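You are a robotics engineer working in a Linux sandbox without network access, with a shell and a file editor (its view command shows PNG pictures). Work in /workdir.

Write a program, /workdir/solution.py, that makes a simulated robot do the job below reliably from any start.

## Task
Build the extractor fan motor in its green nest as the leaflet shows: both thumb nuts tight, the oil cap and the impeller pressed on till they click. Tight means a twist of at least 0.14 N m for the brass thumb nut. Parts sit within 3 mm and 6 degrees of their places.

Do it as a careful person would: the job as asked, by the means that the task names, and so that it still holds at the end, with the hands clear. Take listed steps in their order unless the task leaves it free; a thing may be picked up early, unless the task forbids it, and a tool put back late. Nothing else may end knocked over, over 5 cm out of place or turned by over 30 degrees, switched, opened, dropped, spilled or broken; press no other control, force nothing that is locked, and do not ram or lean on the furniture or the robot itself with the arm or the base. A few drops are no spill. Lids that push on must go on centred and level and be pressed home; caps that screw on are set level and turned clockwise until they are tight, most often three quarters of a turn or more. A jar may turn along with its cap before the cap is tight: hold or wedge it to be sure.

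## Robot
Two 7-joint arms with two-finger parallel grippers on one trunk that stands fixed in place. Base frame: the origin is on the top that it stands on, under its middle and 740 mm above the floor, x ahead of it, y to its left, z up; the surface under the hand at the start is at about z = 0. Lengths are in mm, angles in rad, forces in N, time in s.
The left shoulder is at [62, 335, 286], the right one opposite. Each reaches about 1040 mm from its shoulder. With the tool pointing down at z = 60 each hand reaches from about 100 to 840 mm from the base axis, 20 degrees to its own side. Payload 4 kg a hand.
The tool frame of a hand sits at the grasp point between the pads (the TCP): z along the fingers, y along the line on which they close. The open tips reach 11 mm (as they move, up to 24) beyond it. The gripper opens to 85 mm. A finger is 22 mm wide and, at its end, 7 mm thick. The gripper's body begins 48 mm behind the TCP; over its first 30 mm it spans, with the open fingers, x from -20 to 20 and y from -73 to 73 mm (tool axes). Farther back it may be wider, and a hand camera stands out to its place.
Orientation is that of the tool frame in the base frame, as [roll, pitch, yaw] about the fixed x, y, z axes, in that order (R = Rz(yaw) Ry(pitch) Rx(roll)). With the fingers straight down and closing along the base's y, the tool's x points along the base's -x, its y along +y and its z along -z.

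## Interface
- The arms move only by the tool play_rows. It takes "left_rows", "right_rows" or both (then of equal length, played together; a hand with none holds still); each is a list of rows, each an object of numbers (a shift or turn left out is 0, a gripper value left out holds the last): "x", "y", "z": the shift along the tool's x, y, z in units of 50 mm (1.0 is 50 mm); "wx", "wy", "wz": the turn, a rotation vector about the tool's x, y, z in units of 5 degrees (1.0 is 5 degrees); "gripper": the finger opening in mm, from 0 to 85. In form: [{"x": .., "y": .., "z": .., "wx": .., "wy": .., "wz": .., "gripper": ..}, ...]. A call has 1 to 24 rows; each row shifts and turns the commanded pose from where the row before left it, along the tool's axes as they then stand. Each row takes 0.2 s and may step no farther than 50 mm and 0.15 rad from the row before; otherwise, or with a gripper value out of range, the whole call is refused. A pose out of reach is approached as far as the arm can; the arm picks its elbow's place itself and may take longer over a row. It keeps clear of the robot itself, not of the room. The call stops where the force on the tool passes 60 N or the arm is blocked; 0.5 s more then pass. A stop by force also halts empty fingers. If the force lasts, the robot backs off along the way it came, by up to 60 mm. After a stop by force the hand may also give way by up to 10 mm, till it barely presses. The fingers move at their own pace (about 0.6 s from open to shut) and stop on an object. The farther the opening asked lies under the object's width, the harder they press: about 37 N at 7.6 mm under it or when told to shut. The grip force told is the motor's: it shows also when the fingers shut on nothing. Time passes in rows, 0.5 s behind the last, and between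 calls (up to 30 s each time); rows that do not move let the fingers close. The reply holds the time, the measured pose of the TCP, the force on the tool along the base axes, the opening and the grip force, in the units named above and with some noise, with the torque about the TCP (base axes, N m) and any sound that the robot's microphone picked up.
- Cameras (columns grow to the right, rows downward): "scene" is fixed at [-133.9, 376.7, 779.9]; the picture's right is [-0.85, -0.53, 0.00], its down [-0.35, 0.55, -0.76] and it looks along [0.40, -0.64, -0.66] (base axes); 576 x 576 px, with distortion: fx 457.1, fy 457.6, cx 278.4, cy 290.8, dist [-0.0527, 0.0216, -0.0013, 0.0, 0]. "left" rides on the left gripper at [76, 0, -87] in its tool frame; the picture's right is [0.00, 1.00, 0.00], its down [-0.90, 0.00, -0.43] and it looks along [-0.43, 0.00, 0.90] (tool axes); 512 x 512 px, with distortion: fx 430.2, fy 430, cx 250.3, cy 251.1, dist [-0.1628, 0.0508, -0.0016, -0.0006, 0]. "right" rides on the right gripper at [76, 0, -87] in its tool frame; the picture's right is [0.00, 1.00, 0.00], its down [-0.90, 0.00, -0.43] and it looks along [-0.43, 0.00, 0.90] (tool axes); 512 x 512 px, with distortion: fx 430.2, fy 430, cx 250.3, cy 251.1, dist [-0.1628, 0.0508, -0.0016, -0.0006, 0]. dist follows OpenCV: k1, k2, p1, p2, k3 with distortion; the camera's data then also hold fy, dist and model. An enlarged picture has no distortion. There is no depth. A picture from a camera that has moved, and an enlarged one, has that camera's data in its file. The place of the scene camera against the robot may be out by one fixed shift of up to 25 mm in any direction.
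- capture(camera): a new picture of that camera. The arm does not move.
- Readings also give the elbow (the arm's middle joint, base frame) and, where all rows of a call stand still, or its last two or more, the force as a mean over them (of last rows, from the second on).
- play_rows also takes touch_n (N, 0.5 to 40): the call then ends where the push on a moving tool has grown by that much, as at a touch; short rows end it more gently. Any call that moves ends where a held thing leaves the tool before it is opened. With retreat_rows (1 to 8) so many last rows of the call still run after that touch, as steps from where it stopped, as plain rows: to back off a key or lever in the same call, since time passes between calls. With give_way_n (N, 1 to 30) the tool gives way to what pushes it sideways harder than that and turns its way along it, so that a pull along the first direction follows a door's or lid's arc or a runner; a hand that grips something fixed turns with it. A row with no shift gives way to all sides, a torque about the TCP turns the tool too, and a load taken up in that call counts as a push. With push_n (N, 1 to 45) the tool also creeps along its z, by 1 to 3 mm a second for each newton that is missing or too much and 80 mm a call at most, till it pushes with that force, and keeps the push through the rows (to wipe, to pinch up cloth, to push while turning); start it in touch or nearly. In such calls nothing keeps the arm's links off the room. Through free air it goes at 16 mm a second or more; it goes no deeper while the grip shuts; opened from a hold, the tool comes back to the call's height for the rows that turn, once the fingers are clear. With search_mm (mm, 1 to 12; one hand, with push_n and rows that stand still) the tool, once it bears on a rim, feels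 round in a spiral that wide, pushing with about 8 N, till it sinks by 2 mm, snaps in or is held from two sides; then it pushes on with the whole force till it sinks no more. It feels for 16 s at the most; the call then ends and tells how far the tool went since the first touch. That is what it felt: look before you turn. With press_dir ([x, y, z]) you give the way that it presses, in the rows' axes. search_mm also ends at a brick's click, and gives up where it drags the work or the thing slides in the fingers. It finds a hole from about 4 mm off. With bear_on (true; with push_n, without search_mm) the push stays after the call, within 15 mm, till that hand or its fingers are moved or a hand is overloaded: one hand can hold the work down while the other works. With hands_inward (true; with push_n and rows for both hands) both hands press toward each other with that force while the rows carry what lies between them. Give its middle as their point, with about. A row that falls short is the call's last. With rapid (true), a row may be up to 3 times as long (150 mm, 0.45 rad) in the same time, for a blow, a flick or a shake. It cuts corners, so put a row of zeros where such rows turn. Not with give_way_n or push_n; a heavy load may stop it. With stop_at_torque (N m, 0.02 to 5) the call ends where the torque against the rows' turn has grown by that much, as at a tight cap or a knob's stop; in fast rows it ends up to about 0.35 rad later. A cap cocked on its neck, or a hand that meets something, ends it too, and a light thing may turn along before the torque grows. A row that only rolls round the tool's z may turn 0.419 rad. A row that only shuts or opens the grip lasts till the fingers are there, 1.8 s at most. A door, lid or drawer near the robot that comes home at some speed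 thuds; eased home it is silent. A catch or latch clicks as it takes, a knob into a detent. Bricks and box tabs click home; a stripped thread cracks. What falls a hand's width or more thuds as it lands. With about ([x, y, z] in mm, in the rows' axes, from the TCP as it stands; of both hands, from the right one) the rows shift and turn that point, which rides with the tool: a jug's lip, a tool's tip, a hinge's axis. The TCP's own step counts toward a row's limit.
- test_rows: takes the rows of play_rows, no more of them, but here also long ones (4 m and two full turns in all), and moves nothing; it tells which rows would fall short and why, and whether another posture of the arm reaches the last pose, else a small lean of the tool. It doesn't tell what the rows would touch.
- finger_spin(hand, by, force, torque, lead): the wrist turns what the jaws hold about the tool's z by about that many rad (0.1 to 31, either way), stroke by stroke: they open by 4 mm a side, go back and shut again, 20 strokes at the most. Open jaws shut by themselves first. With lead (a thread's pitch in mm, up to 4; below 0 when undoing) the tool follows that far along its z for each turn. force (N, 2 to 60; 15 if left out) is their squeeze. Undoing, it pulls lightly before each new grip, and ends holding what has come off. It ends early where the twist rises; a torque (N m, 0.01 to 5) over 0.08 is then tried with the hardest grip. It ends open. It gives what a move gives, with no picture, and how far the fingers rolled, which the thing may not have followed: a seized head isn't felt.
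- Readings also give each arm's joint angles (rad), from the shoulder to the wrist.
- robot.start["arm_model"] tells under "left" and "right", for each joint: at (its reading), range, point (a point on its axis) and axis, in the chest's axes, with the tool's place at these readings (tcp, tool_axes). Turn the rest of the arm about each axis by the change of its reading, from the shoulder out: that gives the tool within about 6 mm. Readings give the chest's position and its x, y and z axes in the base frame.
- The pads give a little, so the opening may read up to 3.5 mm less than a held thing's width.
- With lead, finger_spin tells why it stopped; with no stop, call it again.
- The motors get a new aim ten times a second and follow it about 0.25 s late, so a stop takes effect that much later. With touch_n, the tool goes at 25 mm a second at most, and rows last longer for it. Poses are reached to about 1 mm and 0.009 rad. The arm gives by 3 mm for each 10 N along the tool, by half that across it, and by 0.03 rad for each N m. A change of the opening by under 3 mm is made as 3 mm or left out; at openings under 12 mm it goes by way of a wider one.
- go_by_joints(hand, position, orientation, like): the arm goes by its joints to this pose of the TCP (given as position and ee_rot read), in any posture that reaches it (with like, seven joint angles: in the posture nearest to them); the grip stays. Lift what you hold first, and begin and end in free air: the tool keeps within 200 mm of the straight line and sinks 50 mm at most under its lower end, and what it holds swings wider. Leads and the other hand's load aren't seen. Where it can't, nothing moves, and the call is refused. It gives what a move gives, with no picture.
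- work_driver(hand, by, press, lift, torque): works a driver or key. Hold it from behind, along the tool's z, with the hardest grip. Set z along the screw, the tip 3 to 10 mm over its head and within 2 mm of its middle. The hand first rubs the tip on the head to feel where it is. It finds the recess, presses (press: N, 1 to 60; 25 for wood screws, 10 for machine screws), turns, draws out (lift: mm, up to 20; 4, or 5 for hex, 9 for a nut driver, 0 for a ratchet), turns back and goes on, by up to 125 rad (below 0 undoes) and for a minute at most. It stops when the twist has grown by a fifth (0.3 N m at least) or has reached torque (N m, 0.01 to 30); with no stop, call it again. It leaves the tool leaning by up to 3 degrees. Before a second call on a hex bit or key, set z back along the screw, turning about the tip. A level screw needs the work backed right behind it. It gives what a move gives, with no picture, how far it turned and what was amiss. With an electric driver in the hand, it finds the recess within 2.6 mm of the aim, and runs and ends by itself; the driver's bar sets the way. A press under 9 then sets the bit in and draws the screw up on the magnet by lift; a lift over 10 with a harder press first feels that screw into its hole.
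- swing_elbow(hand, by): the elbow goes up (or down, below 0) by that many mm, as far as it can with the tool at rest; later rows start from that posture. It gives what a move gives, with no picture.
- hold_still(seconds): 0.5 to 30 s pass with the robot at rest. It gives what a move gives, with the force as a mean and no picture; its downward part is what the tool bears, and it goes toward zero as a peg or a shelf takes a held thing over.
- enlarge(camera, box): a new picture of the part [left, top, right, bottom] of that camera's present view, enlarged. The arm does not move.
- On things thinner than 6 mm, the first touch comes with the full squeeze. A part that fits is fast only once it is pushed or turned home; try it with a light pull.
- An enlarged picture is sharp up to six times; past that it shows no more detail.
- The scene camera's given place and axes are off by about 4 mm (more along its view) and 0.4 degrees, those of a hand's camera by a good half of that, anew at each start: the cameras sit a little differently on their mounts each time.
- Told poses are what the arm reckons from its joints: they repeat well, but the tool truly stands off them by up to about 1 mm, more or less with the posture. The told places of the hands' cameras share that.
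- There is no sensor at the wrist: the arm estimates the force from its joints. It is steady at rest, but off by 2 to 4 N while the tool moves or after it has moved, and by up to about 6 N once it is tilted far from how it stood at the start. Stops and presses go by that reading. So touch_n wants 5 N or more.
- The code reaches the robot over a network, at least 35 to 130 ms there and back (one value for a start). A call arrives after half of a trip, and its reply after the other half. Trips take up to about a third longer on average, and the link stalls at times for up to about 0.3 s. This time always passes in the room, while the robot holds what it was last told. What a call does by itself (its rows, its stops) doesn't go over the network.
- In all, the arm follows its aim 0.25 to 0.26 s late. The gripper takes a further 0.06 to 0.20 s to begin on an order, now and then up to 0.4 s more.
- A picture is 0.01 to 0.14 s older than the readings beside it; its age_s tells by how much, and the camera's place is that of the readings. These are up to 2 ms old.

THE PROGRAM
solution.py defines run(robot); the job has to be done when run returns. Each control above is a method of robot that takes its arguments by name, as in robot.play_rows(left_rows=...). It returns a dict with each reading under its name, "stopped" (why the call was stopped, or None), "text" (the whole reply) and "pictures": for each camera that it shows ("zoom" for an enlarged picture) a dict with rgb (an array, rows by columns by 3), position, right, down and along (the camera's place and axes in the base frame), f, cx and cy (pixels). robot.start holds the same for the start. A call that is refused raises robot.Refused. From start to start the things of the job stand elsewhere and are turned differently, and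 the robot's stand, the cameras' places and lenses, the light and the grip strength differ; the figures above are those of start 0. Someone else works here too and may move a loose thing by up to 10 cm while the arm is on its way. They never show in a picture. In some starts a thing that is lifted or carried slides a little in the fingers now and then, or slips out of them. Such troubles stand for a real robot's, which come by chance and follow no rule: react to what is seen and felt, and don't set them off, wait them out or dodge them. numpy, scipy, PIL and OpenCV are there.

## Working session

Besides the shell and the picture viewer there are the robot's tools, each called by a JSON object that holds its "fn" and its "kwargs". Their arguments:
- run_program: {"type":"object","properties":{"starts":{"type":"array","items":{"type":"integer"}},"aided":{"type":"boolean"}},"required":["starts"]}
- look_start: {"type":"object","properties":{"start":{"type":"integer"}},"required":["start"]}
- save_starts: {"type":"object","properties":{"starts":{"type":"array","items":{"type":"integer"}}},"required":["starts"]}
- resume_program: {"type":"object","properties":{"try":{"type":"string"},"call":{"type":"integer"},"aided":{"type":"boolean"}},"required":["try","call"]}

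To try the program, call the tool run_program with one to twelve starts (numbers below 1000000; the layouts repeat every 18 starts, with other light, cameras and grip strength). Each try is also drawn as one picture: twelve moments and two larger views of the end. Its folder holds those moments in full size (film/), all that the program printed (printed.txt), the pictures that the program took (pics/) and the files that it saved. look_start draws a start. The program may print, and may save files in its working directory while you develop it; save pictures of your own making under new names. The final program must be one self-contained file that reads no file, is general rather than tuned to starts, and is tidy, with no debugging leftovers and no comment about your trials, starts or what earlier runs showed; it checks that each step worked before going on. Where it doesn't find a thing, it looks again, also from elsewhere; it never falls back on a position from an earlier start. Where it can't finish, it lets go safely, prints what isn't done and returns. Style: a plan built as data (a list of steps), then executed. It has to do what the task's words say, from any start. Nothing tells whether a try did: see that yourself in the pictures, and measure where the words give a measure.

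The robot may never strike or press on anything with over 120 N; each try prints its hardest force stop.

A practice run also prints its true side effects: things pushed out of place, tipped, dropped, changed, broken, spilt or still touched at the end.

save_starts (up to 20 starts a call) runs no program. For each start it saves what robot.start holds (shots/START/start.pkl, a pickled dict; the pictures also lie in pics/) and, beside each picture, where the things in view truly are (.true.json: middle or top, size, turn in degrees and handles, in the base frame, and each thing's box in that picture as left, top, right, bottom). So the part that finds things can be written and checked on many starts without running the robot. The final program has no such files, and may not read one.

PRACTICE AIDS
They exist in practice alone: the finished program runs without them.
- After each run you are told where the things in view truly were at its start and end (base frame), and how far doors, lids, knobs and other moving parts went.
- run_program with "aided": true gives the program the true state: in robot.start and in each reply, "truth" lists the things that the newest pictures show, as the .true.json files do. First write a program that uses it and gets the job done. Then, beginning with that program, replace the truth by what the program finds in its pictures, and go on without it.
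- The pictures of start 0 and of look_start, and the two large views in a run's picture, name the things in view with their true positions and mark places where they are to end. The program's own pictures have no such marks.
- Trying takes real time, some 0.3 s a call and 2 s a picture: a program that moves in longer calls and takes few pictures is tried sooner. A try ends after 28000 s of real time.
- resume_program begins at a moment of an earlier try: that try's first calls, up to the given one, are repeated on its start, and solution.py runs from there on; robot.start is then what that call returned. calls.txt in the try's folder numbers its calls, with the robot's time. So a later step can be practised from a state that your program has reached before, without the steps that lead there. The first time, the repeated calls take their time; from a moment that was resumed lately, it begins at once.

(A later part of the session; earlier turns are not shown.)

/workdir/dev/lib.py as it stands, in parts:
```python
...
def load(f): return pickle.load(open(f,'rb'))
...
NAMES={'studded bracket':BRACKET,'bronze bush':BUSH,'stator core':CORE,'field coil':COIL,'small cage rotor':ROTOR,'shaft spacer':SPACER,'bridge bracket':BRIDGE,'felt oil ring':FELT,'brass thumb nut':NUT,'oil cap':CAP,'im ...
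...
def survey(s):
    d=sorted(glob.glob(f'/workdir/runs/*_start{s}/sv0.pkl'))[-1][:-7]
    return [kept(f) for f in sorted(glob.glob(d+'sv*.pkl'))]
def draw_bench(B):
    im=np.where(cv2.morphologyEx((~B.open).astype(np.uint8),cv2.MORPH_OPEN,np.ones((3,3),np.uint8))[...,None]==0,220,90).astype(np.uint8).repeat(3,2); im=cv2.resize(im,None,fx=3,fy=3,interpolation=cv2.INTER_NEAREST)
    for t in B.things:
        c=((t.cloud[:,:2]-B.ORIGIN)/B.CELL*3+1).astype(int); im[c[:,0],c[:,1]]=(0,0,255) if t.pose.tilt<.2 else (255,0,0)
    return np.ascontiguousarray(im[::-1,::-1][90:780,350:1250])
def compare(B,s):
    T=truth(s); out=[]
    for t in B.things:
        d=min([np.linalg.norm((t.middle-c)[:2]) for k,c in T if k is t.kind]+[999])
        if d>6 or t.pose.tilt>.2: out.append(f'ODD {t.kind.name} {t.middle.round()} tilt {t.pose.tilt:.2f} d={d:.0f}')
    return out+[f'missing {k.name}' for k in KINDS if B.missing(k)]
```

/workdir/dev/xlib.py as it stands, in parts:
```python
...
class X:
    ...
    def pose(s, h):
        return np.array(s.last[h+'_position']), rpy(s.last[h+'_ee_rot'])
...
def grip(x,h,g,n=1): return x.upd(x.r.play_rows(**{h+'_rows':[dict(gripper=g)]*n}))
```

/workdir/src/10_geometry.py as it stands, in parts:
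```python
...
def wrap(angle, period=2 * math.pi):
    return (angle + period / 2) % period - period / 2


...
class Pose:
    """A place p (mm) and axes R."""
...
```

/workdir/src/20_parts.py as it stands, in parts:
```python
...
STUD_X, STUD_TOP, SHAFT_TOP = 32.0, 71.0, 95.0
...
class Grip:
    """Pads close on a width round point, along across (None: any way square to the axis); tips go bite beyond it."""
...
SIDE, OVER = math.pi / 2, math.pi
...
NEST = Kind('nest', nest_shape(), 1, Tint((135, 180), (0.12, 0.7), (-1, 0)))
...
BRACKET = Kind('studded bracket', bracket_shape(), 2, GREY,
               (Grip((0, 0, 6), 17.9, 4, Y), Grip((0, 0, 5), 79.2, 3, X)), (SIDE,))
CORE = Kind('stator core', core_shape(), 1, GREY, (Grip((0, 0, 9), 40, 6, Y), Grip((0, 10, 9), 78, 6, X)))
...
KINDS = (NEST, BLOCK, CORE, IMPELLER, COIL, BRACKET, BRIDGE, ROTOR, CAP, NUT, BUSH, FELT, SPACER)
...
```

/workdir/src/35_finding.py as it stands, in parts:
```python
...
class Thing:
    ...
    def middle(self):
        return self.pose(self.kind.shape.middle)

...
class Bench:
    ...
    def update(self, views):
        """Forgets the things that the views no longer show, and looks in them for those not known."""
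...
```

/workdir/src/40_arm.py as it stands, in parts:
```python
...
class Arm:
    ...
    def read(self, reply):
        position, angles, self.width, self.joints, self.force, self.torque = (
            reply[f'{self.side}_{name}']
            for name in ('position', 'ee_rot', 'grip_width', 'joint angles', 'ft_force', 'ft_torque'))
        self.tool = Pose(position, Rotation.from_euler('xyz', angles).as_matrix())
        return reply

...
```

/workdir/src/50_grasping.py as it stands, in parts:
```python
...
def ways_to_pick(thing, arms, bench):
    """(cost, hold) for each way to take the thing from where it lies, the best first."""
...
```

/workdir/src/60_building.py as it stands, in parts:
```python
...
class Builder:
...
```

```bash
cd /workdir && cat src/40_arm.py src/50_grasping.py
```

```text
# ---------------------------------------------------------------- an arm

FINGERS_DOWN = np.diag([1.0, -1.0, -1.0])
UPPER_ARM, FOREARM, HAND = 420.8, 314.3, 309.5
OPEN = 85.0


class Trouble(Exception):
    """Something went otherwise than planned."""


class Arm:
    """Moves one arm and takes the pictures of its camera. tool is its measured pose, aim the commanded one."""

    def __init__(self, robot, side):
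        self.robot, self.side, start = robot, side, robot.start
        self.outward = 1 if side == 'left' else -1
        self.shoulder = np.add(start['chest position'], [*start['arm_model'][side]['point'][0][:2], 0])
        self.read(start)
        self.aim, self.mount = self.tool, Pose()
        self.lens = View(start['pictures'][side])
        self.lens.camera = self.tool.inverse() @ self.lens.camera

    def read(self, reply):
        position, angles, self.width, self.joints, self.force, self.torque = (
            reply[f'{self.side}_{name}']
            for name in ('position', 'ee_rot', 'grip_width', 'joint angles', 'ft_force', 'ft_torque'))
        self.tool = Pose(position, Rotation.from_euler('xyz', angles).as_matrix())
        return reply

    def call(self, control, **arguments):
        """Runs one of the robot's own routines with this hand."""
        reply = self.read(getattr(self.robot, control)(hand=self.side, **arguments))
        self.aim = self.tool
        return reply

    def play(self, rows, **options):
        return self.read(self.robot.play_rows(**{f'{self.side}_rows': rows}, **options))

    def follow(self, poses, stride=48.0, twist=0.145, opening=None, **options):
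        """Goes through the poses in straight lines, by stride mm and twist rad a row at most."""
        rows, at = [], self.aim
        for pose in poses:
            shift, rotation = pose.p - at.p, turn_of(at.R.T @ pose.R)
            n = max(1, math.ceil(np.linalg.norm(shift) / stride), math.ceil(np.linalg.norm(rotation) / twist))
            for k in range(n):
                steps = [*(shift @ at.R @ turn(rotation * k / n) / 50), *(np.degrees(rotation) / 5)]
                rows.append({name: float(step / n) for name, step in zip(('x', 'y', 'z', 'wx', 'wy', 'wz'), steps)})
            at = pose
        if opening is not None:
            rows[0]['gripper'] = float(min(opening, OPEN))
        for first in range(0, len(rows), 24):
            reply = self.play(rows[first:first + 24], **options)
            if reply['stopped']:
                break
        off = self.tool.p - at.p
        trust = 1.0 if reply['stopped'] or np.linalg.norm(off) > 0.9 else 0.4
        self.aim = Pose(at.p + trust * off, at.R @ turn(trust * turn_of(at.R.T @ self.tool.R)))
        return reply

    def go(self, *poses, **options):
        """A move through free air, which has to arrive."""
        for way, allowed in ((poses, 1.5), (poses[-1:], 3.0)):
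            reply = self.follow(way, **options)
            if reply['stopped']:
                raise Trouble(f'the {self.side} arm was stopped: {reply["stopped"]}')
            miss = self.tool.inverse() @ poses[-1]
            miss = max(np.linalg.norm(miss.p), 120 * np.linalg.norm(turn_of(miss.R)))
            if miss < allowed:
                return
            if miss > 25:
                break
        raise Trouble(f'the {self.side} arm fell short of its aim')

    def set_fingers(self, opening):
        return self.play([{'gripper': float(np.clip(opening, 0, OPEN))}])

    def posture(self, tool):
        """Bearing and distance of the wrist from the shoulder, height of the TCP, lean (two) and spin of the tool."""
        wrist = tool.p - HAND * tool.R[:, 2] - self.shoulder
        bearing = math.atan2(wrist[1], wrist[0])
        axes = about_z(-bearing) @ tool.R
        lean = swing(-UP, axes[:, 2])
        across = lean.T @ axes[:, 0]
        return np.array([bearing, math.hypot(*wrist[:2]), tool.p[2], *turn_of(lean)[:2], math.atan2(across[1], across[0])])

    def tool_at(self, bearing, distance, height, lean_x=0.0, lean_y=0.0, spin=0.0):
        axes = about_z(bearing) @ turn([lean_x, lean_y, 0]) @ about_z(spin) @ FINGERS_DOWN
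        x, y, _ = self.shoulder + distance * about_z(bearing)[:, 0] + HAND * axes[:, 2]
        return Pose((x, y, height), axes)

    def reaches(self, tool):
        """Whether the arm gets there with its elbow up and its joints clear of their stops."""
        bearing, distance, height, _, _, spin = self.posture(tool)
        rise = height - HAND * tool.R[2, 2] - self.shoulder[2]
        fold = (distance ** 2 + rise ** 2 - UPPER_ARM ** 2 - FOREARM ** 2) / (2 * UPPER_ARM * FOREARM)
        if not -0.795 < fold < 0.9 or not -1.3 < self.outward * bearing < 1.9 or abs(spin) > 2.6:
            return False
        elbow = math.acos(fold)
        pitch = math.atan2(distance, rise) + math.atan2(UPPER_ARM * math.sin(elbow), FOREARM + UPPER_ARM * fold)
        along = tool.R[:, 2] @ about_z(bearing) @ about_y(pitch)
        return along[2] > math.cos(1.9) and along[0] > -0.1

    def route(self, goal, height):
        """Poses from the present one to the goal: up to the height, round the shoulder, and down."""
        a, b = self.posture(self.aim), self.posture(goal)
        a[5] += 2 * math.pi * round((-self.outward * self.joints[6] - a[5]) / (2 * math.pi))
        a[2], b[2] = max(a[2], height), max(b[2], height)
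        fine = [self.tool_at(*(a + (b - a) * share)) for share in np.linspace(0, 1, 21)]
        rows = max(max(np.linalg.norm(q.p - p.p) / 47, np.linalg.norm(turn_of(p.R.T @ q.R)) / 0.14)
                   for p, q in zip(fine, fine[1:])) * 20
        return [self.tool_at(*(a + (b - a) * share)) for share in np.linspace(0, 1, math.ceil(rows) + 1)]

    def raise_elbow(self):
        if abs(self.joints[2]) > 0.4:
            self.call('swing_elbow', by=200.0)

    def picture(self, box):
        picture = self.robot.enlarge(camera=self.side, box=[int(edge) for edge in box])['pictures']['zoom']
        return View(picture, self.mount, [(fingers_shape(round(self.width, 1)), self.tool)])

    def look_at(self, points, border=8):
        """An enlarged picture that takes in the points."""
        pixels = self.lens.project((self.tool @ self.lens.camera @ self.mount @ self.lens.camera.inverse()).inverse()(points))
        low, high, full = pixels.min(0), pixels.max(0), self.lens.size[0]
        size = np.clip((high - low).max() + 2 * border, full / 5, full)
        corner = np.clip((low + high - size) / 2, 0, full - size)
        return self.picture([*corner, *(corner + size)])

    def calibrate(self):
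        """Finds how the camera really sits, from where it sees the open pads."""
        pads = pads_shape(self.width)
        views = [self.look_at(self.tool(pads.edges[side * pads.edges[:, 1] > 0, :3]), 20) for side in (-1, 1)]
        for view in views:
            view.covers = []
        camera = views[0].camera
        seen = best(fit(pads, self.tool.shifted(camera.R[:, 2] * depth), views, slack=5.0, tilt=0.006, spin=0.006,
                        span=8.0, pivot=self.lens.camera.p) for depth in np.arange(-12, 13, 3))
        if seen.score < 0.7:
            raise Trouble(f'the {self.side} camera does not show its fingers clearly')
        self.mount = self.mount @ camera.inverse() @ self.tool @ seen.pose.inverse() @ camera


# ---------------------------------------------------------------- choosing how to take hold

LEANS = np.radians([0, 10, -10, 18, -18, 26, -26, 35, -35, 45, -45, 55, -55])
LEAST_ROOM = 0.8


def clearance(tool, blocks, points):
    """The least gap between blocks that ride with the tool and some points; below 0 if one is inside."""
    local = tool.inverse()(points).astype(np.float32)
    local = local[(np.abs(local[:, :2]) < 125).all(1)]
    gap = 25.0
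    for low, high in np.array(blocks, np.float32).reshape(-1, 3, 2).transpose(0, 2, 1):
        gap = np.maximum(low - local, local - high).max(1).min(initial=gap)
    return float(gap)


def lowest(tool, blocks):
    """The height of the blocks' lowest corner."""
    return tool.p[2] + (np.reshape(blocks, (-1, 3, 2)) * tool.R[2][:, None]).min(2).sum(1).min()


@dataclass
class Hold:
    """A way for an arm to hold a thing: held is the thing's pose in the tool's axes."""
    arm: Arm
    kind: Kind
    grip: Grip
    held: Pose
    opening: float = OPEN

    @property
    def lean(self):
        return math.acos(np.clip(-self.held.R[2, 2], -1, 1))

    def tool_for(self, pose):
        return pose @ self.held.inverse()

    def room(self, pose, points, opening):
        """How much room the hand has with the thing at that pose; below 0 where it can't be there."""
        tool, fingers = self.tool_for(pose), finger_blocks(self.grip.width, min(opening, OPEN))
        if not (self.arm.reaches(tool) and self.arm.reaches(tool.raised(80))):
            return -1.0
        if lowest(tool, fingers) < 0.5 or lowest(tool, BODY) < 10:
            return -1.0
        return min(clearance(tool, fingers, points), clearance(tool, BODY, points) - 4)

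    def strain(self, pose):
        """A measure of how awkward the arm stands with the thing at that pose."""
        _, distance, _, lean_x, lean_y, spin = self.arm.posture(self.tool_for(pose))
        return (5 * math.hypot(lean_x, lean_y) + 0.25 * spin ** 2
                + max(0, 275 - distance) / 15 + max(0, distance - 520) / 60)


def tool_poses(thing, grip):
    """The poses of the tool from which its pads close on the grip."""
    axis, point = thing.pose.R[:, 2], thing.pose(grip.point)
    level = abs(axis[2]) > 0.9
    if grip.across is not None:
        closings = [side * thing.pose.R @ grip.across for side in (-1, 1)]
    elif level:
        closings = [thing.pose.R @ about_z(k * math.pi / 12)[:, 0] for k in range(24)]
    else:
        closings = [side * unit(np.cross(axis, UP)) for side in (-1, 1)]
    pads = finger_blocks(grip.width, grip.width)
    for closing in (c for c in closings if abs(c[2]) < 0.3):
        down = -np.sign(axis[2]) * axis if level else unit(closing * closing[2] - UP)
        for lean in LEANS:
            along = turn(closing * lean) @ down
            axes = np.column_stack([np.cross(closing, along), closing, along])
            touch = [np.clip(-15 * lean, -6.5, 6.5), 0, tip_reach(grip.width) - grip.bite]
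            tool = Pose(point - axes @ touch, axes)
            yield tool.raised(np.clip(1.5 - lowest(tool, pads), 0, 3))


def ways_to_pick(thing, arms, bench):
    """(cost, hold) for each way to take the thing from where it lies, the best first."""
    points, ways = bench.obstacles(thing.middle, without=thing), []
    for rank, grip in enumerate(thing.kind.grips):
        for tool in tool_poses(thing, grip):
            reaching = [arm for arm in arms if arm.reaches(tool)]
            own = finger_blocks(grip.width + 2, min(grip.width + 12, OPEN)) + BODY
            if not reaching or clearance(tool, own, thing.cloud) < 0.1:
                continue
            for arm in reaching:
                hold = Hold(arm, thing.kind, grip, tool.inverse() @ thing.pose, min(grip.width + 12, OPEN))
                room = hold.room(thing.pose, points, hold.opening)
                if room < 4:
                    hold.opening = min(grip.width + 6, OPEN)
                    room = hold.room(thing.pose, points, hold.opening) - 0.01
                    room = min(room, 4)
                if room > LEAST_ROOM:
                    ways.append((hold.strain(thing.pose) + 10 / room + 3 * rank + 3 * arms.index(arm), hold))
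    return sorted(ways, key=lambda way: way[0])


def best_way_down(hold, poses, points):
    """(cost, pose) for the best of the poses in which to leave the held thing; None if the hand fits none."""
    rooms = ((hold.room(pose, points, hold.grip.width + 4), pose) for pose in poses)
    return min(((hold.strain(pose) + 8 / room, pose) for room, pose in rooms if room > LEAST_ROOM),
               key=lambda way: way[0], default=None)


def like_poses(kind, pose):
    turns = kind.folds or 24
    return [pose @ standing(0, 0, 0, k * 2 * math.pi / turns) for k in range(turns)]


def way_to_seat(thing, seat, most_lean, arms, bench):
    """The best (hold, pose at the seat) that takes the thing there in one go; None if there is none."""
    points, found, known = bench.obstacles(seat.p, without=thing), [], {}
    for cost, hold in ways_to_pick(thing, arms, bench):
        if hold.lean > most_lean + 0.01 or found and cost > min(way[0] for way in found):
            continue
        alike = (hold.arm, hold.grip, round(hold.held.R[0, 2], 2), thing.kind.folds and round(hold.held.yaw, 2))
        if alike not in known:
            known[alike] = best_way_down(hold, like_poses(thing.kind, seat), points)
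            if known[alike]:
                found.append((cost + known[alike][0], hold, known[alike][1]))
    return min(found, key=lambda way: way[0])[1:] if found else None


def rests_from(hold, pose):
    """The axes in which the held thing can be set down: upright, or from upside down on its side."""
    axis, closing = pose.R[:, 2], hold.tool_for(pose).R[:, 1]
    if axis[2] > -0.6:
        return [swing(axis, UP) @ pose.R]
    sideways = [swing(axis, side * unit(np.cross(closing, UP))) @ pose.R for side in (-1, 1)]
    return [axes for axes in sideways if SIDE in hold.kind.falls and (not hold.kind.folds or abs(axes[2, 0]) < 0.2)]


def rest_poses(hold, pose, spot):
    """Poses of the held thing lying at a spot, turned every way."""
    shape = hold.kind.shape
    for axes in rests_from(hold, pose):
        for k in range(16):
            turned = about_z(k * math.pi / 8) @ axes
            yield Pose([*(spot - turned @ shape.middle)[:2], -(shape.edges[:, :3] @ turned[2]).min()], turned)


def way_to_spot(thing, holds, bench, serves):
    """The first of the holds that can lay the thing on a free spot in a pose that serves, and that pose."""
    spots = bench.free_spots(thing.middle, thing)
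    for hold in holds:
        roomy = [spot for spot in spots if 285 < np.linalg.norm((spot - hold.arm.shoulder)[:2]) < 690]
        for spot in roomy[:40:5]:
            points = bench.obstacles(spot, without=thing)
            poses = [pose for pose in rest_poses(hold, thing.pose, spot) if hold.arm.reaches(hold.tool_for(pose))
                     and clearance(pose, [np.column_stack([thing.kind.shape.low, thing.kind.shape.high]).ravel()], points) > 12]
            for _ in range(3):
                way = best_way_down(hold, poses, points)
                if way is None:
                    break
                if serves(way[1]):
                    return hold, way[1]
                poses.remove(way[1])
    return None
```

```bash
cd /workdir && cat src/60_building.py; cat dev/lib.py dev/dbg.py dev/e8.py dev/mk.sh dev/t10.py
```

```text
# ---------------------------------------------------------------- the plan

@dataclass
class Step:
    """A part goes to place (mm) on the part of the step named by onto, and slides for the last entry mm of its way.

    finish is 'set', 'screw' or 'press'; lean is how far the hand may lean from the part's axis.
    """
    name: str
    kind: Kind
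    onto: str
    place: tuple
    entry: float
    finish: str = 'set'
    lean: float = 0.0


PLAN = [
    Step('studded bracket', BRACKET, 'nest', (0, 0, 9), 8, lean=0.35),
    Step('lower bush', BUSH, 'studded bracket', (0, 0, 2.9), 9, lean=0.35),
    Step('stator core', CORE, 'studded bracket', (0, 0, 25.5), 46, lean=0.35),
    Step('field coil', COIL, 'stator core', (0, 34.95, -7.5), 14, lean=0.35),
    Step('rotor', ROTOR, 'lower bush', (0, 0, 0), 39, lean=0.97),
    Step('spacer', SPACER, 'rotor', (0, 0, 39), 56),
    Step('bridge bracket', BRIDGE, 'studded bracket', (0, 0, 41.5), 45, lean=0.35),
    Step('first thumb nut', NUT, 'studded bracket', (STUD_X, 0, 60.5), 11, 'screw'),
    Step('second thumb nut', NUT, 'studded bracket', (-STUD_X, 0, 60.5), 11, 'screw'),
    Step('upper bush', BUSH, 'bridge bracket', (0, 0, 18.2), 40),
    Step('felt ring', FELT, 'upper bush', (0, 0, 16.7), 23),
    Step('oil cap', CAP, 'bridge bracket', (0, 0, 27), 31, 'press'),
    Step('impeller', IMPELLER, 'rotor', (0, 0, 86), 9, 'press'),
]

LOOKOUTS = [(-1.15, 225, 390), (-0.85, 470, 345), (-0.3, 470, 345), (-0.3, 225, 390),
            (0.3, 470, 345), (0.85, 470, 345), (0.5, 225, 390), (1.15, 225, 390)]
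LOOK_GAP = 24.0


# ---------------------------------------------------------------- doing it

class Builder:
    def __init__(self, robot):
        self.arms = [Arm(robot, 'right'), Arm(robot, 'left')]
        self.bench = Bench([(0, 0, 72)] + [(*arm.shoulder[:2], 52) for arm in self.arms])
        self.placed = {}
        self.active, self.hold = None, None

    # ---- moving about

    def park(self, arm):
        bearing = 0.2 if arm.side == 'left' else -1.1
        arm.go(*arm.route(arm.tool_at(bearing, 300, 350), 350))

    def travel(self, arm, goal, opening=None):
        """Takes the hand to the goal, high enough to clear what stands on the way."""
        if self.active not in (None, arm):
            self.park(self.active)
        self.active = arm
        blocks = BODY + finger_blocks(10, OPEN)
        if self.hold:
            cloud = self.hold.held(self.hold.kind.shape.cloud)
            blocks.append(np.column_stack([cloud.min(0), cloud.max(0)]).ravel())
        floor = 14 + max([thing.cloud[:, 2].max() for thing in self.bench.things], default=300)
        for height in range(60, 400, 12):
            route = arm.route(goal, height)
            if all(lowest(tool, blocks) > floor and clearance(tool, blocks, self.bench.heaps) > 6 for tool in route):
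                break
        arm.go(*route, goal, opening=opening)
        arm.raise_elbow()

    # ---- looking around

    def look_from(self, arm, lookouts):
        views = []
        for lookout in lookouts:
            self.travel(arm, arm.tool_at(*lookout), OPEN)
            views += [arm.picture(box) for box in ([0, 5, 300, 305], [212, 5, 512, 305])]
        return views

    def prepare(self):
        for arm in self.arms[::-1]:
            self.park(arm) if arm is self.arms[1] else None
            arm.calibrate()
        self.bench.update(self.look_from(self.arms[0], LOOKOUTS))
        if self.bench.nest is None:
            raise Trouble('the nest is not to be seen')
        self.placed['nest'] = self.bench.nest

    def look_around(self, point):
        """Looks again at the table round a point."""
        arm = self.arms[0]
        x, y, _ = point - arm.shoulder
        bearing, distance = math.atan2(y, x), np.clip(math.hypot(x, y) + 45, 225, 500)
        aside = 60 / distance
        self.bench.update(self.look_from(arm, [(np.clip(bearing + d, -1.5, 1.2), distance, 390 if distance < 300 else 345)
                                               for d in (-aside, aside)]))

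    def locate(self, kind):
        """The loose things of a kind, looked for again if none is known."""
        def known():
            return [thing for thing in self.bench.loose if thing.kind is kind]
        if not known():
            self.bench.update(self.look_from(self.arms[0], LOOKOUTS))
        if not known():
            raise Trouble(f'no {kind.name} is to be seen')
        return known()

    # ---- picking up

    def see_closely(self, arm, thing):
        """The thing's pose from near by."""
        view = arm.look_at(thing.cloud, 30)
        shape, covers = thing.kind.shape, [other.body for other in self.bench.things if other is not thing]
        resting = fit(shape, thing.pose, [view], (4, 4, 0.6), 0.002, 0.1, covers, span=8)
        leaning = fit(shape, resting.pose, [view], (2, 2, 1.5), 0.15, 0.1, covers)
        seen = leaning if leaning.score > resting.score + 0.06 else resting
        if seen.score < 0.35 or not Thing(thing.kind, seen.pose).has_its_colour([view]):
            self.bench.loose.remove(thing)
            self.look_around(thing.middle)
            raise Trouble(f'the {thing.kind.name} is no longer where it was')
        return seen.pose

    def pick(self, thing, hold):
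        arm, tool = hold.arm, hold.tool_for(thing.pose)
        rise = max(50.0, thing.cloud[:, 2].max() - lowest(tool, finger_blocks(hold.opening, hold.opening)) + 20)
        self.travel(arm, tool.shifted(-rise * tool.R[:, 2]), hold.opening)
        thing.pose = self.see_closely(arm, thing)
        tool = hold.tool_for(thing.pose)
        above = tool.shifted(-(rise - 10) * tool.R[:, 2])
        arm.go(above)
        arm.follow([tool], stride=5.0, touch_n=9)
        if np.linalg.norm(arm.tool.p - tool.p) > 2.5:
            arm.follow([above])
            self.look_around(thing.middle)
            raise Trouble(f'the fingers met something on their way to the {thing.kind.name}')
        arm.set_fingers(hold.grip.width - 8)
        self.bench.loose.remove(thing)
        self.hold = hold
        self.check_grip()
        arm.go(arm.aim.raised(25), stride=12.0)
        self.check_grip()

    def check_grip(self):
        hold = self.hold
        if not -3.8 < hold.arm.width - hold.grip.width < 1.8:
            raise Trouble(f'the fingers do not hold the {hold.kind.name} as they should')

    def see_held(self):
        """Finds how the thing really sits between the fingers."""
        hold, arm = self.hold, self.hold.arm
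        self.check_grip()
        pose = arm.tool @ hold.held
        view = arm.look_at(pose(hold.kind.shape.cloud), 16)
        seen = fit(hold.kind.shape, pose, [view], 1.0, 0.02, 0.02, span=4)
        if seen.score < 0.35:
            raise Trouble(f'the {hold.kind.name} is not to be seen between the fingers')
        hold.held = arm.tool.inverse() @ seen.pose

    def let_go(self, rise=70.0):
        arm = self.hold.arm
        arm.set_fingers(self.hold.grip.width + 4)
        self.hold = None
        arm.go(arm.tool.raised(rise), stride=20.0)

    def lay_down(self, pose):
        hold, arm = self.hold, self.hold.arm
        self.travel(arm, hold.tool_for(pose.raised(30)))
        self.see_held()
        arm.go(hold.tool_for(pose.raised(6)))
        arm.follow([hold.tool_for(pose.raised(-1.2))], stride=2.0, touch_n=7)
        self.bench.loose.append(Thing(hold.kind, pose))
        self.let_go()

    def fetch(self, step):
        """Picks the step's part up so that it can go to its seat, by way of the table if need be; gives the seat."""
        def direct(thing):
            return way_to_seat(thing, self.seat(step), step.lean, self.arms, self.bench)

        for _ in range(4):
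            things = self.locate(step.kind)
            for thing in things:
                if way := direct(thing):
                    self.pick(thing, way[0])
                    return way[1]
            for thing in things:
                def serves(pose):
                    before, thing.pose = thing.pose, pose
                    fine = pose.tilt > 1 or direct(thing)
                    thing.pose = before
                    return fine

                holds = [hold for _, hold in ways_to_pick(thing, self.arms, self.bench)]
                if way := way_to_spot(thing, holds, self.bench, serves):
                    self.pick(thing, way[0])
                    self.lay_down(way[1])
                    break
            else:
                raise Trouble(f'the hands cannot get at the {step.kind.name}')
        raise Trouble(f'the {step.kind.name} will not lie so that it can be taken')

    # ---- building in

    def seat(self, step):
        base = self.placed[step.onto].pose
        yaw = base.yaw if self.placed[step.onto].kind.folds else self.bench.nest.pose.yaw
        return standing(*base(step.place), yaw)

    def see_assembly(self, arm):
        """Corrects where the nest and all in it stand, as this arm reckons from where it is now."""
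        things, nest = [self.bench.nest] + self.bench.built, self.bench.nest.pose
        view = arm.look_at(np.vstack([thing.cloud for thing in things]))
        seen = fit([(thing.kind.shape, nest.inverse() @ thing.pose) for thing in things], nest, [view],
                   (2, 2, 1), 0.003, 0.01, self.held_covers(), span=4)
        if seen.score < 0.25:
            raise Trouble('the nest is not clearly to be seen')
        for thing in things:
            thing.pose = seen.pose @ nest.inverse() @ thing.pose

    def held_covers(self):
        return [(self.hold.kind.shape, self.hold.arm.tool @ self.hold.held)] if self.hold else []

    def insert(self, step, seat):
        hold, arm = self.hold, self.hold.arm
        turned = (self.seat(step).inverse() @ seat).yaw
        self.travel(arm, hold.tool_for(seat.raised(step.entry + LOOK_GAP)))
        self.see_held()
        self.see_assembly(arm)
        seat = self.seat(step) @ standing(0, 0, 0, turned)
        arm.go(hold.tool_for(seat.raised(step.entry + 4)), stride=12.0)
        reply = arm.follow([hold.tool_for(seat.raised(-1.5))], stride=2.5, touch_n=8)
        gap = (arm.tool @ hold.held).p[2] - seat.p[2]
        print(step.name, 'gap', round(gap, 2), 'force', arm.force, reply['stopped'])
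        return seat, gap
import sys,pickle,json,glob,time,os
for _f in sorted(glob.glob('/workdir/src/*.py')): exec(compile(open(_f).read(),_f,'exec'))
from mont import mont
np.set_printoptions(precision=2,suppress=True,linewidth=200)
def load(f): return pickle.load(open(f,'rb'))
def over(view,bodies,covers=(),z=1,col=(255,0,255),im=None):
    if im is None: im=cv2.resize(np.ascontiguousarray(view.rgb[:,:,::-1]),None,fx=z,fy=z,interpolation=cv2.INTER_CUBIC)
    pts,_=view.visible(bodies,covers)
    for u in (view.project(pts)+.5)*z-.5:
        i,j=int(round(u[0])),int(round(u[1])); im[j:j+1+(z>1),i:i+1+(z>1)]=col
    return im
def pic(path):
    d=json.load(open(path.replace('.png','.json'))); d={k:(np.array(v) if isinstance(v,list) else v) for k,v in d.items()}
    d['rgb']=cv2.imread(path)[:,:,::-1].copy(); return d
CAM0=Pose([76,0,-87],np.array([[0,1,0],[-0.9022,0,-0.4313],[-0.4313,0,0.9022]]).T)
def bright(im,g=.6): return (255*(im/255.)**g).astype(np.uint8)
def kept(f):
    d=load(f); v=View(dict(rgb=d['rgb'],position=d['p'],right=d['R'][:,0],down=d['R'][:,1],along=d['R'][:,2],f=d['f'],cx=d['c'][0],cy=d['c'][1]))
    if 'tool' in d: v.tool=Pose(*d['tool']); v.covers=[(fingers_shape(round(d['w'],1)),v.tool)]
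    v.more=d; return v
NAMES={'studded bracket':BRACKET,'bronze bush':BUSH,'stator core':CORE,'field coil':COIL,'small cage rotor':ROTOR,'shaft spacer':SPACER,'bridge bracket':BRIDGE,'felt oil ring':FELT,'brass thumb nut':NUT,'oil cap':CAP,'impeller':IMPELLER,'rotor block':BLOCK}
def truth(s):
    out=[]
    for f in glob.glob(f'/workdir/shots/{s%18}/pics/*.true.json'):
        for t in json.load(open(f))['things']:
            if t['name'] in NAMES and not any(np.linalg.norm(np.subtract(t['centre'],c))<3 for _,c in out): out.append((NAMES[t['name']],np.array(t['centre'])))
    b={0:(470,-105),1:(470,-105),8:(470,-105),9:(470,-105),15:(470,-105),5:(520,-355),10:(470,-505),11:(470,-305)}.get(s%18,(520,-255) if s%18 in(6,7,13,16) else (520,-155))
    return out+[(NEST,np.array([b[0]-144+12.5,b[1]-51,17]))]
def survey(s):
    d=sorted(glob.glob(f'/workdir/runs/*_start{s}/sv0.pkl'))[-1][:-7]
    return [kept(f) for f in sorted(glob.glob(d+'sv*.pkl'))]
def draw_bench(B):
    im=np.where(cv2.morphologyEx((~B.open).astype(np.uint8),cv2.MORPH_OPEN,np.ones((3,3),np.uint8))[...,None]==0,220,90).astype(np.uint8).repeat(3,2); im=cv2.resize(im,None,fx=3,fy=3,interpolation=cv2.INTER_NEAREST)
    for t in B.things:
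        c=((t.cloud[:,:2]-B.ORIGIN)/B.CELL*3+1).astype(int); im[c[:,0],c[:,1]]=(0,0,255) if t.pose.tilt<.2 else (255,0,0)
    return np.ascontiguousarray(im[::-1,::-1][90:780,350:1250])
def compare(B,s):
    T=truth(s); out=[]
    for t in B.things:
        d=min([np.linalg.norm((t.middle-c)[:2]) for k,c in T if k is t.kind]+[999])
        if d>6 or t.pose.tilt>.2: out.append(f'ODD {t.kind.name} {t.middle.round()} tilt {t.pose.tilt:.2f} d={d:.0f}')
    return out+[f'missing {k.name}' for k in KINDS if B.missing(k)]

# ---- development hooks
import pickle, time, sys
np.set_printoptions(precision=2, suppress=True, linewidth=200)
_fit, _n, _log = fit, [0], open('log.txt', 'w')
def log(*a): print(*a, file=_log, flush=True)
def keep(name, view, **more):
    pickle.dump(dict(rgb=view.rgb, p=view.camera.p, R=view.camera.R, f=view.f, c=view.centre, **more), open(name+'.pkl','wb'))
def fit(bodies, pose, views, slack, tilt, spin, covers=(), span=0.0, pivot=None):
    r = _fit(bodies, pose, views, slack, tilt, spin, covers, span, pivot)
    who = sys._getframe(1).f_code.co_name
    if who == '<genexpr>' or who == '<listcomp>': who = sys._getframe(3).f_code.co_name
    if who not in ('check', 'calibrate', 'best'):
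        _n[0] += 1
        B = [(bodies, Pose())] if isinstance(bodies, Shape) else bodies
        name = next((k.name for k in KINDS if k.shape is B[0][0]), 'other')
        log(f'  fit{_n[0]:03d} {who} {name} score {r.score:.2f} moved', r.pose(B[0][0].middle) - pose(B[0][0].middle), 'turned', np.degrees(turn_of(r.pose.R @ pose.R.T)), 'at', r.pose.p)
        v = views[0]
        im = cv2.resize((255*(v.rgb[:, :, ::-1]/255.)**.8).astype(np.uint8), None, fx=1.5, fy=1.5, interpolation=cv2.INTER_CUBIC)
        pts, _ = v.visible([(s, r.pose @ p) for s, p in B], covers)
        for u in (v.project(pts)+.5)*1.5-.5:
            i, j = int(round(u[0])), int(round(u[1])); im[j:j+2, i:i+2] = (255, 0, 255)
        cv2.imwrite(f'fit{_n[0]:03d}.jpg', im)
        names = [next((k.name for k in KINDS if k.shape is s), None) for s, _ in B]
        tool = v.covers[0][1] if v.covers else Pose()
        keep(f'fit{_n[0]:03d}', v, tool=(tool.p, tool.R), w=_w[0], start=(pose.p, pose.R), end=(r.pose.p, r.pose.R), bodies=[(n, p.p, p.R) for n, (_, p) in zip(names, B)],
             covers=[(next((k.name for k in KINDS if k.shape is s), None), p.p, p.R) for s, p in covers])
    return r
_w, _read, _t = [85.], Arm.read, {}
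def read(self, reply):
    _read(self, reply); _w[0] = self.width
    if reply.get('stopped'): log(f'  t={reply["t"]:.1f} stopped:', reply['stopped'])
    for line in reply['text'].splitlines():
        if 'sound' in line or 'heard' in line: log(f'  t={reply["t"]:.1f}', line)
    return reply
Arm.read = read
def traced(cls, name):
    f = getattr(cls, name)
    def g(self, *a, **k):
        t = time.time()
        what = [getattr(x, 'name', None) or getattr(getattr(x, 'kind', None), 'name', '') for x in a]
        more = ''
        for x in a:
            if isinstance(x, Hold): more += f' {x.arm.side} lean {math.degrees(x.lean):.0f} w {x.grip.width} open {x.opening}'
            if isinstance(x, Thing): more += f' at {x.middle.round()} tilt {math.degrees(x.pose.tilt):.0f}'
        log(f'{name} {what[0] if what else ""}{more} [{t-_t0:.0f}s]')
        return f(self, *a, **k)
    setattr(cls, name, g)
_t0 = time.time()
for _name in ('pick', 'lay_down', 'insert', 'look_around', 'prepare', 'recover', 'screw', 'press', 'confirm'):
    if hasattr(Builder, _name): traced(Builder, _name)
_update, _u = Bench.update, [0]
def update(self, views):
    _u[0] += 1
    for k, v in enumerate(views): keep(f'sv{k}' if _u[0] == 1 else f'look{_u[0]}_{k}', v)
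    before = list(self.things)
    _update(self, views)
    log('  update: new', [(t.kind.name, t.middle.round().tolist(), round(math.degrees(t.pose.tilt))) for t in self.things if t not in before] if _u[0] > 1 else '', 'gone', [t.kind.name for t in before if t not in self.things], 'missing', [k.name for k in KINDS if self.missing(k)])
Bench.update = update
def run(robot):
    b = Builder(robot); b.prepare()
    for step in PLAN[:7]:
        for k in range(3):
            try:
                seat = b.fetch(step); break
            except Trouble as e: print(e)
        seat, gap = b.insert(step, seat)
        arm = b.hold.arm
        pose = arm.tool @ b.hold.held
        b.let_go(60)
        t = Thing(step.kind, Pose(pose.p, seat.R))
        b.see_assembly(arm)
        r = fit(t.kind.shape, t.pose, [arm.look_at(t.cloud)], 1.0, .01, .02, [o.body for o in b.bench.things], span=3)
        print('   seen', (b.placed[step.onto].pose.inverse() @ r.pose).p, round(r.score, 2))
        t.pose = r.pose
        b.bench.built.append(t); b.placed[step.name] = t
#!/bin/bash
# mk.sh extra.py : builds solution.py from src plus a development main
cd /workdir; cat src/*.py ${@/#/dev/} > solution.py; python3 -m py_compile solution.py && wc -l solution.py
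from lib import *
ims=[]
for s in map(int,sys.argv[1:]):
    V=survey(s); t=time.time(); B=Bench(); B.update(V); print(s,round(time.time()-t,1),compare(B,s)); ims.append(draw_bench(B))
mont(ims,'/workdir/tmp/m.png',3,400)
```

```bash
cd /workdir && cat dev/mont.py && ls runs && ls runs/011_start2 && cat runs/011_start2/log.txt && cat runs/011_start2/calls.txt | head -60; cat shots/2/pics/*scene*.true.json | head -c 2500
```

```text
import sys,pickle,numpy as np,cv2,os
def mont(files,out,cols=3,size=512,flip=True,label=True):
    ims=[]
    for f in files:
        if isinstance(f,np.ndarray): im=f
        elif f.endswith('.pkl'):
            im=pickle.load(open(f,'rb'))['rgb'][:,:,::-1]
            if flip: im=im[::-1,::-1]
        else: im=cv2.imread(f)
        im=cv2.resize(np.ascontiguousarray(im),(size,size),interpolation=cv2.INTER_AREA)
        if label and isinstance(f,str): cv2.putText(im,os.path.basename(f)[:-4],(4,14),0,0.45,(0,0,255),1)
        ims.append(im)
    while len(ims)%cols: ims.append(np.zeros_like(ims[0]))
    cv2.imwrite(out,np.vstack([np.hstack(ims[i:i+cols]) for i in range(0,len(ims),cols)]))
if __name__=='__main__':
    mont(sys.argv[4:],sys.argv[1],int(sys.argv[2]),int(sys.argv[3]))
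002_start0
003_start0
004_start0
005_start0
006_start0
007_start0
008_start0
009_start0
009_start5
010_start1
010_start10
010_start11
010_start12
010_start13
010_start14
010_start16
010_start3
010_start5
010_start6
010_start8
010_start9
011_start2
calls.txt
film
film.png
log.txt
pics
printed.txt
solution.py
sv0.pkl
sv1.pkl
sv10.pkl
sv11.pkl
sv12.pkl
sv13.pkl
sv14.pkl
sv15.pkl
sv2.pkl
sv3.pkl
sv4.pkl
sv5.pkl
sv6.pkl
sv7.pkl
sv8.pkl
sv9.pkl
prepare  [0s]
  update: new  gone [] missing []
1 5.4 s play_rows
2 6.2 s play_rows
3 6.3 s enlarge
4 6.4 s enlarge
5 6.7 s enlarge
6 6.8 s enlarge
7 11.2 s play_rows
8 13.0 s swing_elbow
9 13.1 s enlarge
10 13.2 s enlarge
11 15.6 s play_rows
12 15.7 s enlarge
13 15.8 s enlarge
14 18.1 s play_rows
15 18.2 s enlarge
16 18.3 s enlarge
17 20.7 s play_rows
18 20.8 s enlarge
19 20.9 s enlarge
20 23.6 s play_rows
21 23.7 s enlarge
22 23.8 s enlarge
23 26.2 s play_rows
24 27.6 s swing_elbow
25 27.6 s enlarge
26 27.8 s enlarge
27 30.1 s play_rows
28 30.2 s enlarge
29 30.3 s enlarge
30 32.3 s play_rows
31 33.2 s swing_elbow
32 33.3 s enlarge
33 33.4 s enlarge
{"time_s": 0.0, "things": [{"name": "studded bracket", "centre": [164.0, -342.0, 36.0], "size": [80.0, 18.0, 71.0], "yaw": 17.0, "tilt": 0, "foot_top_z": [0.0, 71.0], "box": [346, 308, 367, 341]}, {"name": "bronze bush", "centre": [258.0, -24.0, 9.0], "size": [17.0, 17.0, 17.0], "yaw": 55.0, "tilt": 0, "foot_top_z": [0.0, 17.0], "box": [169, 388, 181, 402]}, {"name": "stator core", "centre": [525.0, -30.0, 8.0], "size": [78.0, 65.0, 16.0], "yaw": 154.0, "tilt": 0, "foot_top_z": [0.0, 16.0], "box": [64, 297, 107, 338]}, {"name": "field coil", "centre": [156.0, 2.0, 17.0], "size": [53.0, 38.0, 34.0], "yaw": 130.0, "tilt": 0, "foot_top_z": [0.0, 34.0], "box": [189, 419, 219, 454]}, {"name": "small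 cage rotor", "centre": [340.0, -33.0, 48.0], "size": [28.0, 28.0, 95.0], "yaw": -31.0, "tilt": 0, "foot_top_z": [0.0, 95.0], "box": [138, 329, 157, 371]}, {"name": "shaft spacer", "centre": [243.0, -130.0, 5.0], "size": [11.0, 11.0, 10.0], "yaw": -16.0, "tilt": 0, "foot_top_z": [0.0, 10.0], "box": [226, 364, 234, 373]}, {"name": "bridge bracket", "centre": [315.0, -346.0, 14.0], "size": [79.0, 23.0, 27.0], "yaw": -112.0, "tilt": 0, "foot_top_z": [0.0, 27.0], "box": [267, 278, 307, 300]}, {"name": "bronze bush", "centre": [583.0, -233.0, 9.0], "size": [17.0, 17.0, 17.0], "yaw": -19.0, "tilt": 0, "foot_top_z": [0.0, 17.0], "box": [148, 250, 157, 260]}, {"name": "felt oil ring", "centre": [351.0, -110.0, 4.0], "size": [17.0, 17.0, 8.0], "yaw": -131.0, "tilt": 0, "foot_top_z": [0.0, 8.0], "box": [175, 339, 185, 349]}, {"name": "brass thumb nut", "centre": [237.0, -345.0, 10.0], "size": [19.0, 19.0, 20.0], "yaw": -162.0, "tilt": 0, "foot_top_z": [0.0, 20.0], "box": [312, 301, 324, 314]}, {"name": "brass thumb nut", "centre": [294.0, -183.0, 10.0], "size": [19.0, 19.0, 20.0], "yaw": -109.0, "tilt": 0, "foot_top_z": [0.0, 20.0], "box": [226, 328, 238, 342]}, {"name": "oil cap", "centre": [183.0, -153.0, 10.0], "size": [24.0, 24.0, 19.0], "yaw": -19.0, "tilt": 0, "foot_top_z": [0.0, 19.0], "box": [257, 368, 272, 388]}, {"name": "impeller", "centre": [442.0, -369.0, 12.0], "size": [81.0, 84.0, 24.0], "yaw": 85.0, "tilt": 0, "foot_top_z": [0.0, 24.0], "box": [231, 243, 272, 271]}, {"name": "yellow duster", "centre": [521.0, -778.0, 21.0], "corners": [[377.0, -838.0, 9.0], [585.0, -898.0, 1.0], [614.0, -668.0, 10.0], [413.0, -735.0, 1.0]], "top_z": 72.0, "own_corners": [[612.0, -692.0, 1.0], [528.0, -757.0, 2.0], [585.0, -898.0, 1.0], [413.0, -735.0, 1.0]], "lies_open": 0.25, 
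```

View /workdir/start0/pics/000_scene.png

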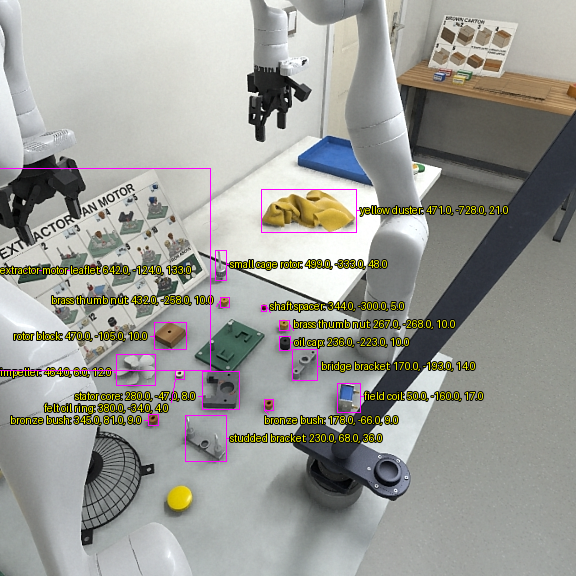

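```bash
cd /workdir && cat >> dev/lib.py <<'EOF'
class Mock:
    def __init__(s,n): s.start=load(f'/workdir/shots/{n%18}/start.pkl')
def builder(s,views=None):
    b=Builder(Mock(s)); f=f'/workdir/tmp/bench{s}.pkl'
    if views is None and os.path.exists(f):
        d=load(f); K={k.name:k for k in KINDS}; B=b.bench
        B.open,B.heaps,B.used=d['open'],d['heaps'],d['used']
        for n,p,R in d['things']:
            t=Thing(K[n],Pose(p,R))
            if K[n] is NEST: B.nest=t
            else: B.loose.append(t)
    else:
        B=b.bench; B.update(views or survey(s))
        pickle.dump(dict(open=B.open,heaps=B.heaps,used=B.used,things=[(t.kind.name,t.pose.p,t.pose.R) for t in B.things]),open(f,'wb'))
    b.placed['nest']=b.bench.nest
    return b
EOF
cat > dev/t13.py <<'EOF'
from lib import *
s=int(sys.argv[1]); b=builder(s); B=b.bench
print(compare(B,s))
cv2.imwrite('/workdir/tmp/m.png',draw_bench(B))
for t in B.loose:
    t0=time.time(); w=ways_to_pick(t,b.arms,B)
    print(t.kind.name,t.middle.round(),len(w),round(time.time()-t0,2),[(round(c,1),h.arm.side[0],round(math.degrees(h.lean)),h.grip.width) for c,h in w[:3]])
EOF
cd dev && python3 t13.py 2
```

```text
[]
rotor block [ 519. -156.   11.] 0 0.0 []
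stator core [524. -31.   9.] 48 0.16 [(np.float64(1.5), 'r', 0, 40), (np.float64(1.9), 'r', 10, 40), (np.float64(2.3), 'r', 0, 40)]
impeller [ 441. -370.   14.] 225 0.6 [(np.float64(0.5), 'r', 0, 18), (np.float64(0.5), 'r', 0, 18), (np.float64(0.5), 'r', 0, 18)]
studded bracket [ 162. -343.   38.] 1 0.03 [(np.float64(13.1), 'l', 55, 17.9)]
bridge bracket [ 314. -346.   16.] 119 0.5 [(np.float64(1.5), 'r', 10, 23.6), (np.float64(1.6), 'r', 10, 23.6), (np.float64(2.1), 'r', 0, 23.6)]
rotor [339. -35.  49.] 393 0.95 [(np.float64(0.5), 'r', 0, 6), (np.float64(0.5), 'r', 0, 6), (np.float64(0.5), 'r', 0, 6)]
oil cap [ 182. -155.   12.] 134 0.38 [(np.float64(1.8), 'r', 10, 24.8), (np.float64(1.9), 'r', 10, 24.8), (np.float64(2.0), 'r', 10, 24.8)]
thumb nut [ 293. -184.   12.] 272 1.09 [(np.float64(0.5), 'r', 0, 20), (np.float64(0.6), 'r', 0, 20), (np.float64(0.6), 'r', 0, 20)]
thumb nut [ 235. -346.   13.] 77 0.42 [(np.float64(2.4), 'r', 18, 20), (np.float64(2.5), 'r', 18, 20), (np.float64(2.8), 'r', 18, 20)]
bronze bush [256. -25.   9.] 213 1.02 [(np.float64(0.6), 'r', 0, 17.9), (np.float64(0.6), 'r', 0, 17.9), (np.float64(0.7), 'r', 0, 17.9)]
bronze bush [ 580. -233.   10.] 155 0.86 [(np.float64(2.0), 'r', 10, 17.9), (np.float64(2.1), 'r', 10, 17.9), (np.float64(2.1), 'r', 10, 17.9)]
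felt ring [ 350. -111.    5.] 226 1.85 [(np.float64(1.7), 'r', 10, 17.6), (np.float64(1.8), 'r', 0, 17.6), (np.float64(1.9), 'r', 0, 17.6)]
shaft spacer [ 241. -131.    7.] 221 0.72 [(np.float64(0.9), 'r', 0, 12), (np.float64(0.9), 'r', 0, 12), (np.float64(0.9), 'r', 0, 12)]
field coil [155.   0.  18.] 10 0.03 [(np.float64(1.4), 'r', 0, 39.8), (np.float64(1.5), 'r', 10, 39.8), (np.float64(2.8), 'r', 26, 39.8)]
```

View /workdir/tmp/m.png

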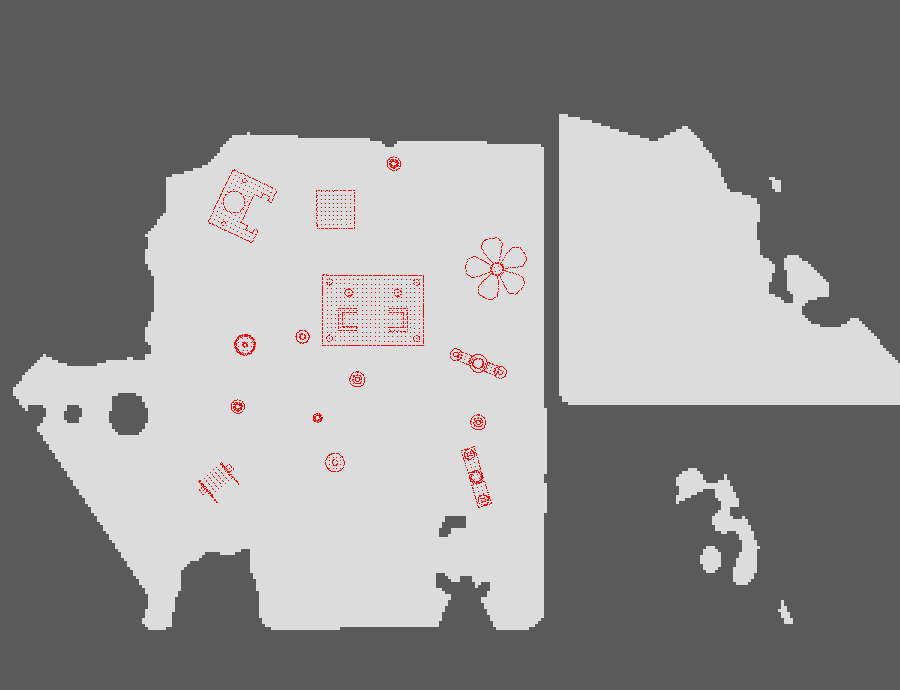

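```bash
cd /workdir && python3 - <<'EOF'
import re
p='src/20_parts.py'; s=open(p).read()
s=s.replace("""               (Grip((0, 0, 6), 17.9, 4, Y), Grip((0, 0, 5), 79.2, 3, X)), (SIDE,))""",
"""               (Grip((0, 0, 6), 17.9, 4, Y), Grip((STUD_X, 0, 19), 13.9, 6), Grip((-STUD_X, 0, 19), 13.9, 6)), (SIDE,))""")
open(p,'w').write(s)
EOF
cat >> dev/lib.py <<'EOF'
def truth_full(s):
    out=[]
    for f in glob.glob(f'/workdir/shots/{s%18}/pics/*.true.json'):
        for t in json.load(open(f))['things']:
            if t['name'] in NAMES and not any(np.linalg.norm(np.subtract(t['centre'],o['centre']))<3 for o in out): out.append(t)
    return out
EOF
cat > dev/t14.py <<'EOF'
from lib import *
for s in (2,0,3):
  b=builder(s)
  for t in b.bench.things:
    for o in truth_full(s):
        if NAMES[o['name']] is t.kind and t.kind.folds: print(s,t.kind.name,round(wrap(math.degrees(t.pose.yaw)-o['yaw'],360/t.kind.folds)),(t.middle-o['centre']).round(1))
EOF
cd dev && python3 t14.py
```

```text
2 rotor block 0 [-0.8 -0.6  1.3]
2 stator core 1 [-1.2 -1.4  1.1]
2 impeller -1 [-0.5 -1.4  1.8]
2 studded bracket 0 [-1.5 -1.1  1.9]
2 bridge bracket 0 [-1.1  0.3  2. ]
2 field coil 0 [-0.8 -1.9  0.7]
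0 rotor block 0 [ 1.9 -2.8  1. ]
0 stator core -1 [ 2.6 -1.7 -0.4]
0 impeller -2 [ 5.3 -1.8  0.3]
0 bridge bracket 0 [ 2.1 -2.1 -0.6]
0 studded bracket -1 [ 2.9 -1.9 -2.2]
3 rotor block 0 [ 0.9  0.2 -0.1]
3 stator core 0 [ 1.   0.6 -0.3]
3 impeller -1 [ 1.6  2.7 -0.4]
3 field coil -1 [ 1.9  0.2 -0. ]
3 studded bracket 0 [ 0.7 -0.5 -0.6]
3 bridge bracket 0 [-0.8 -0.8 -0.5]
```

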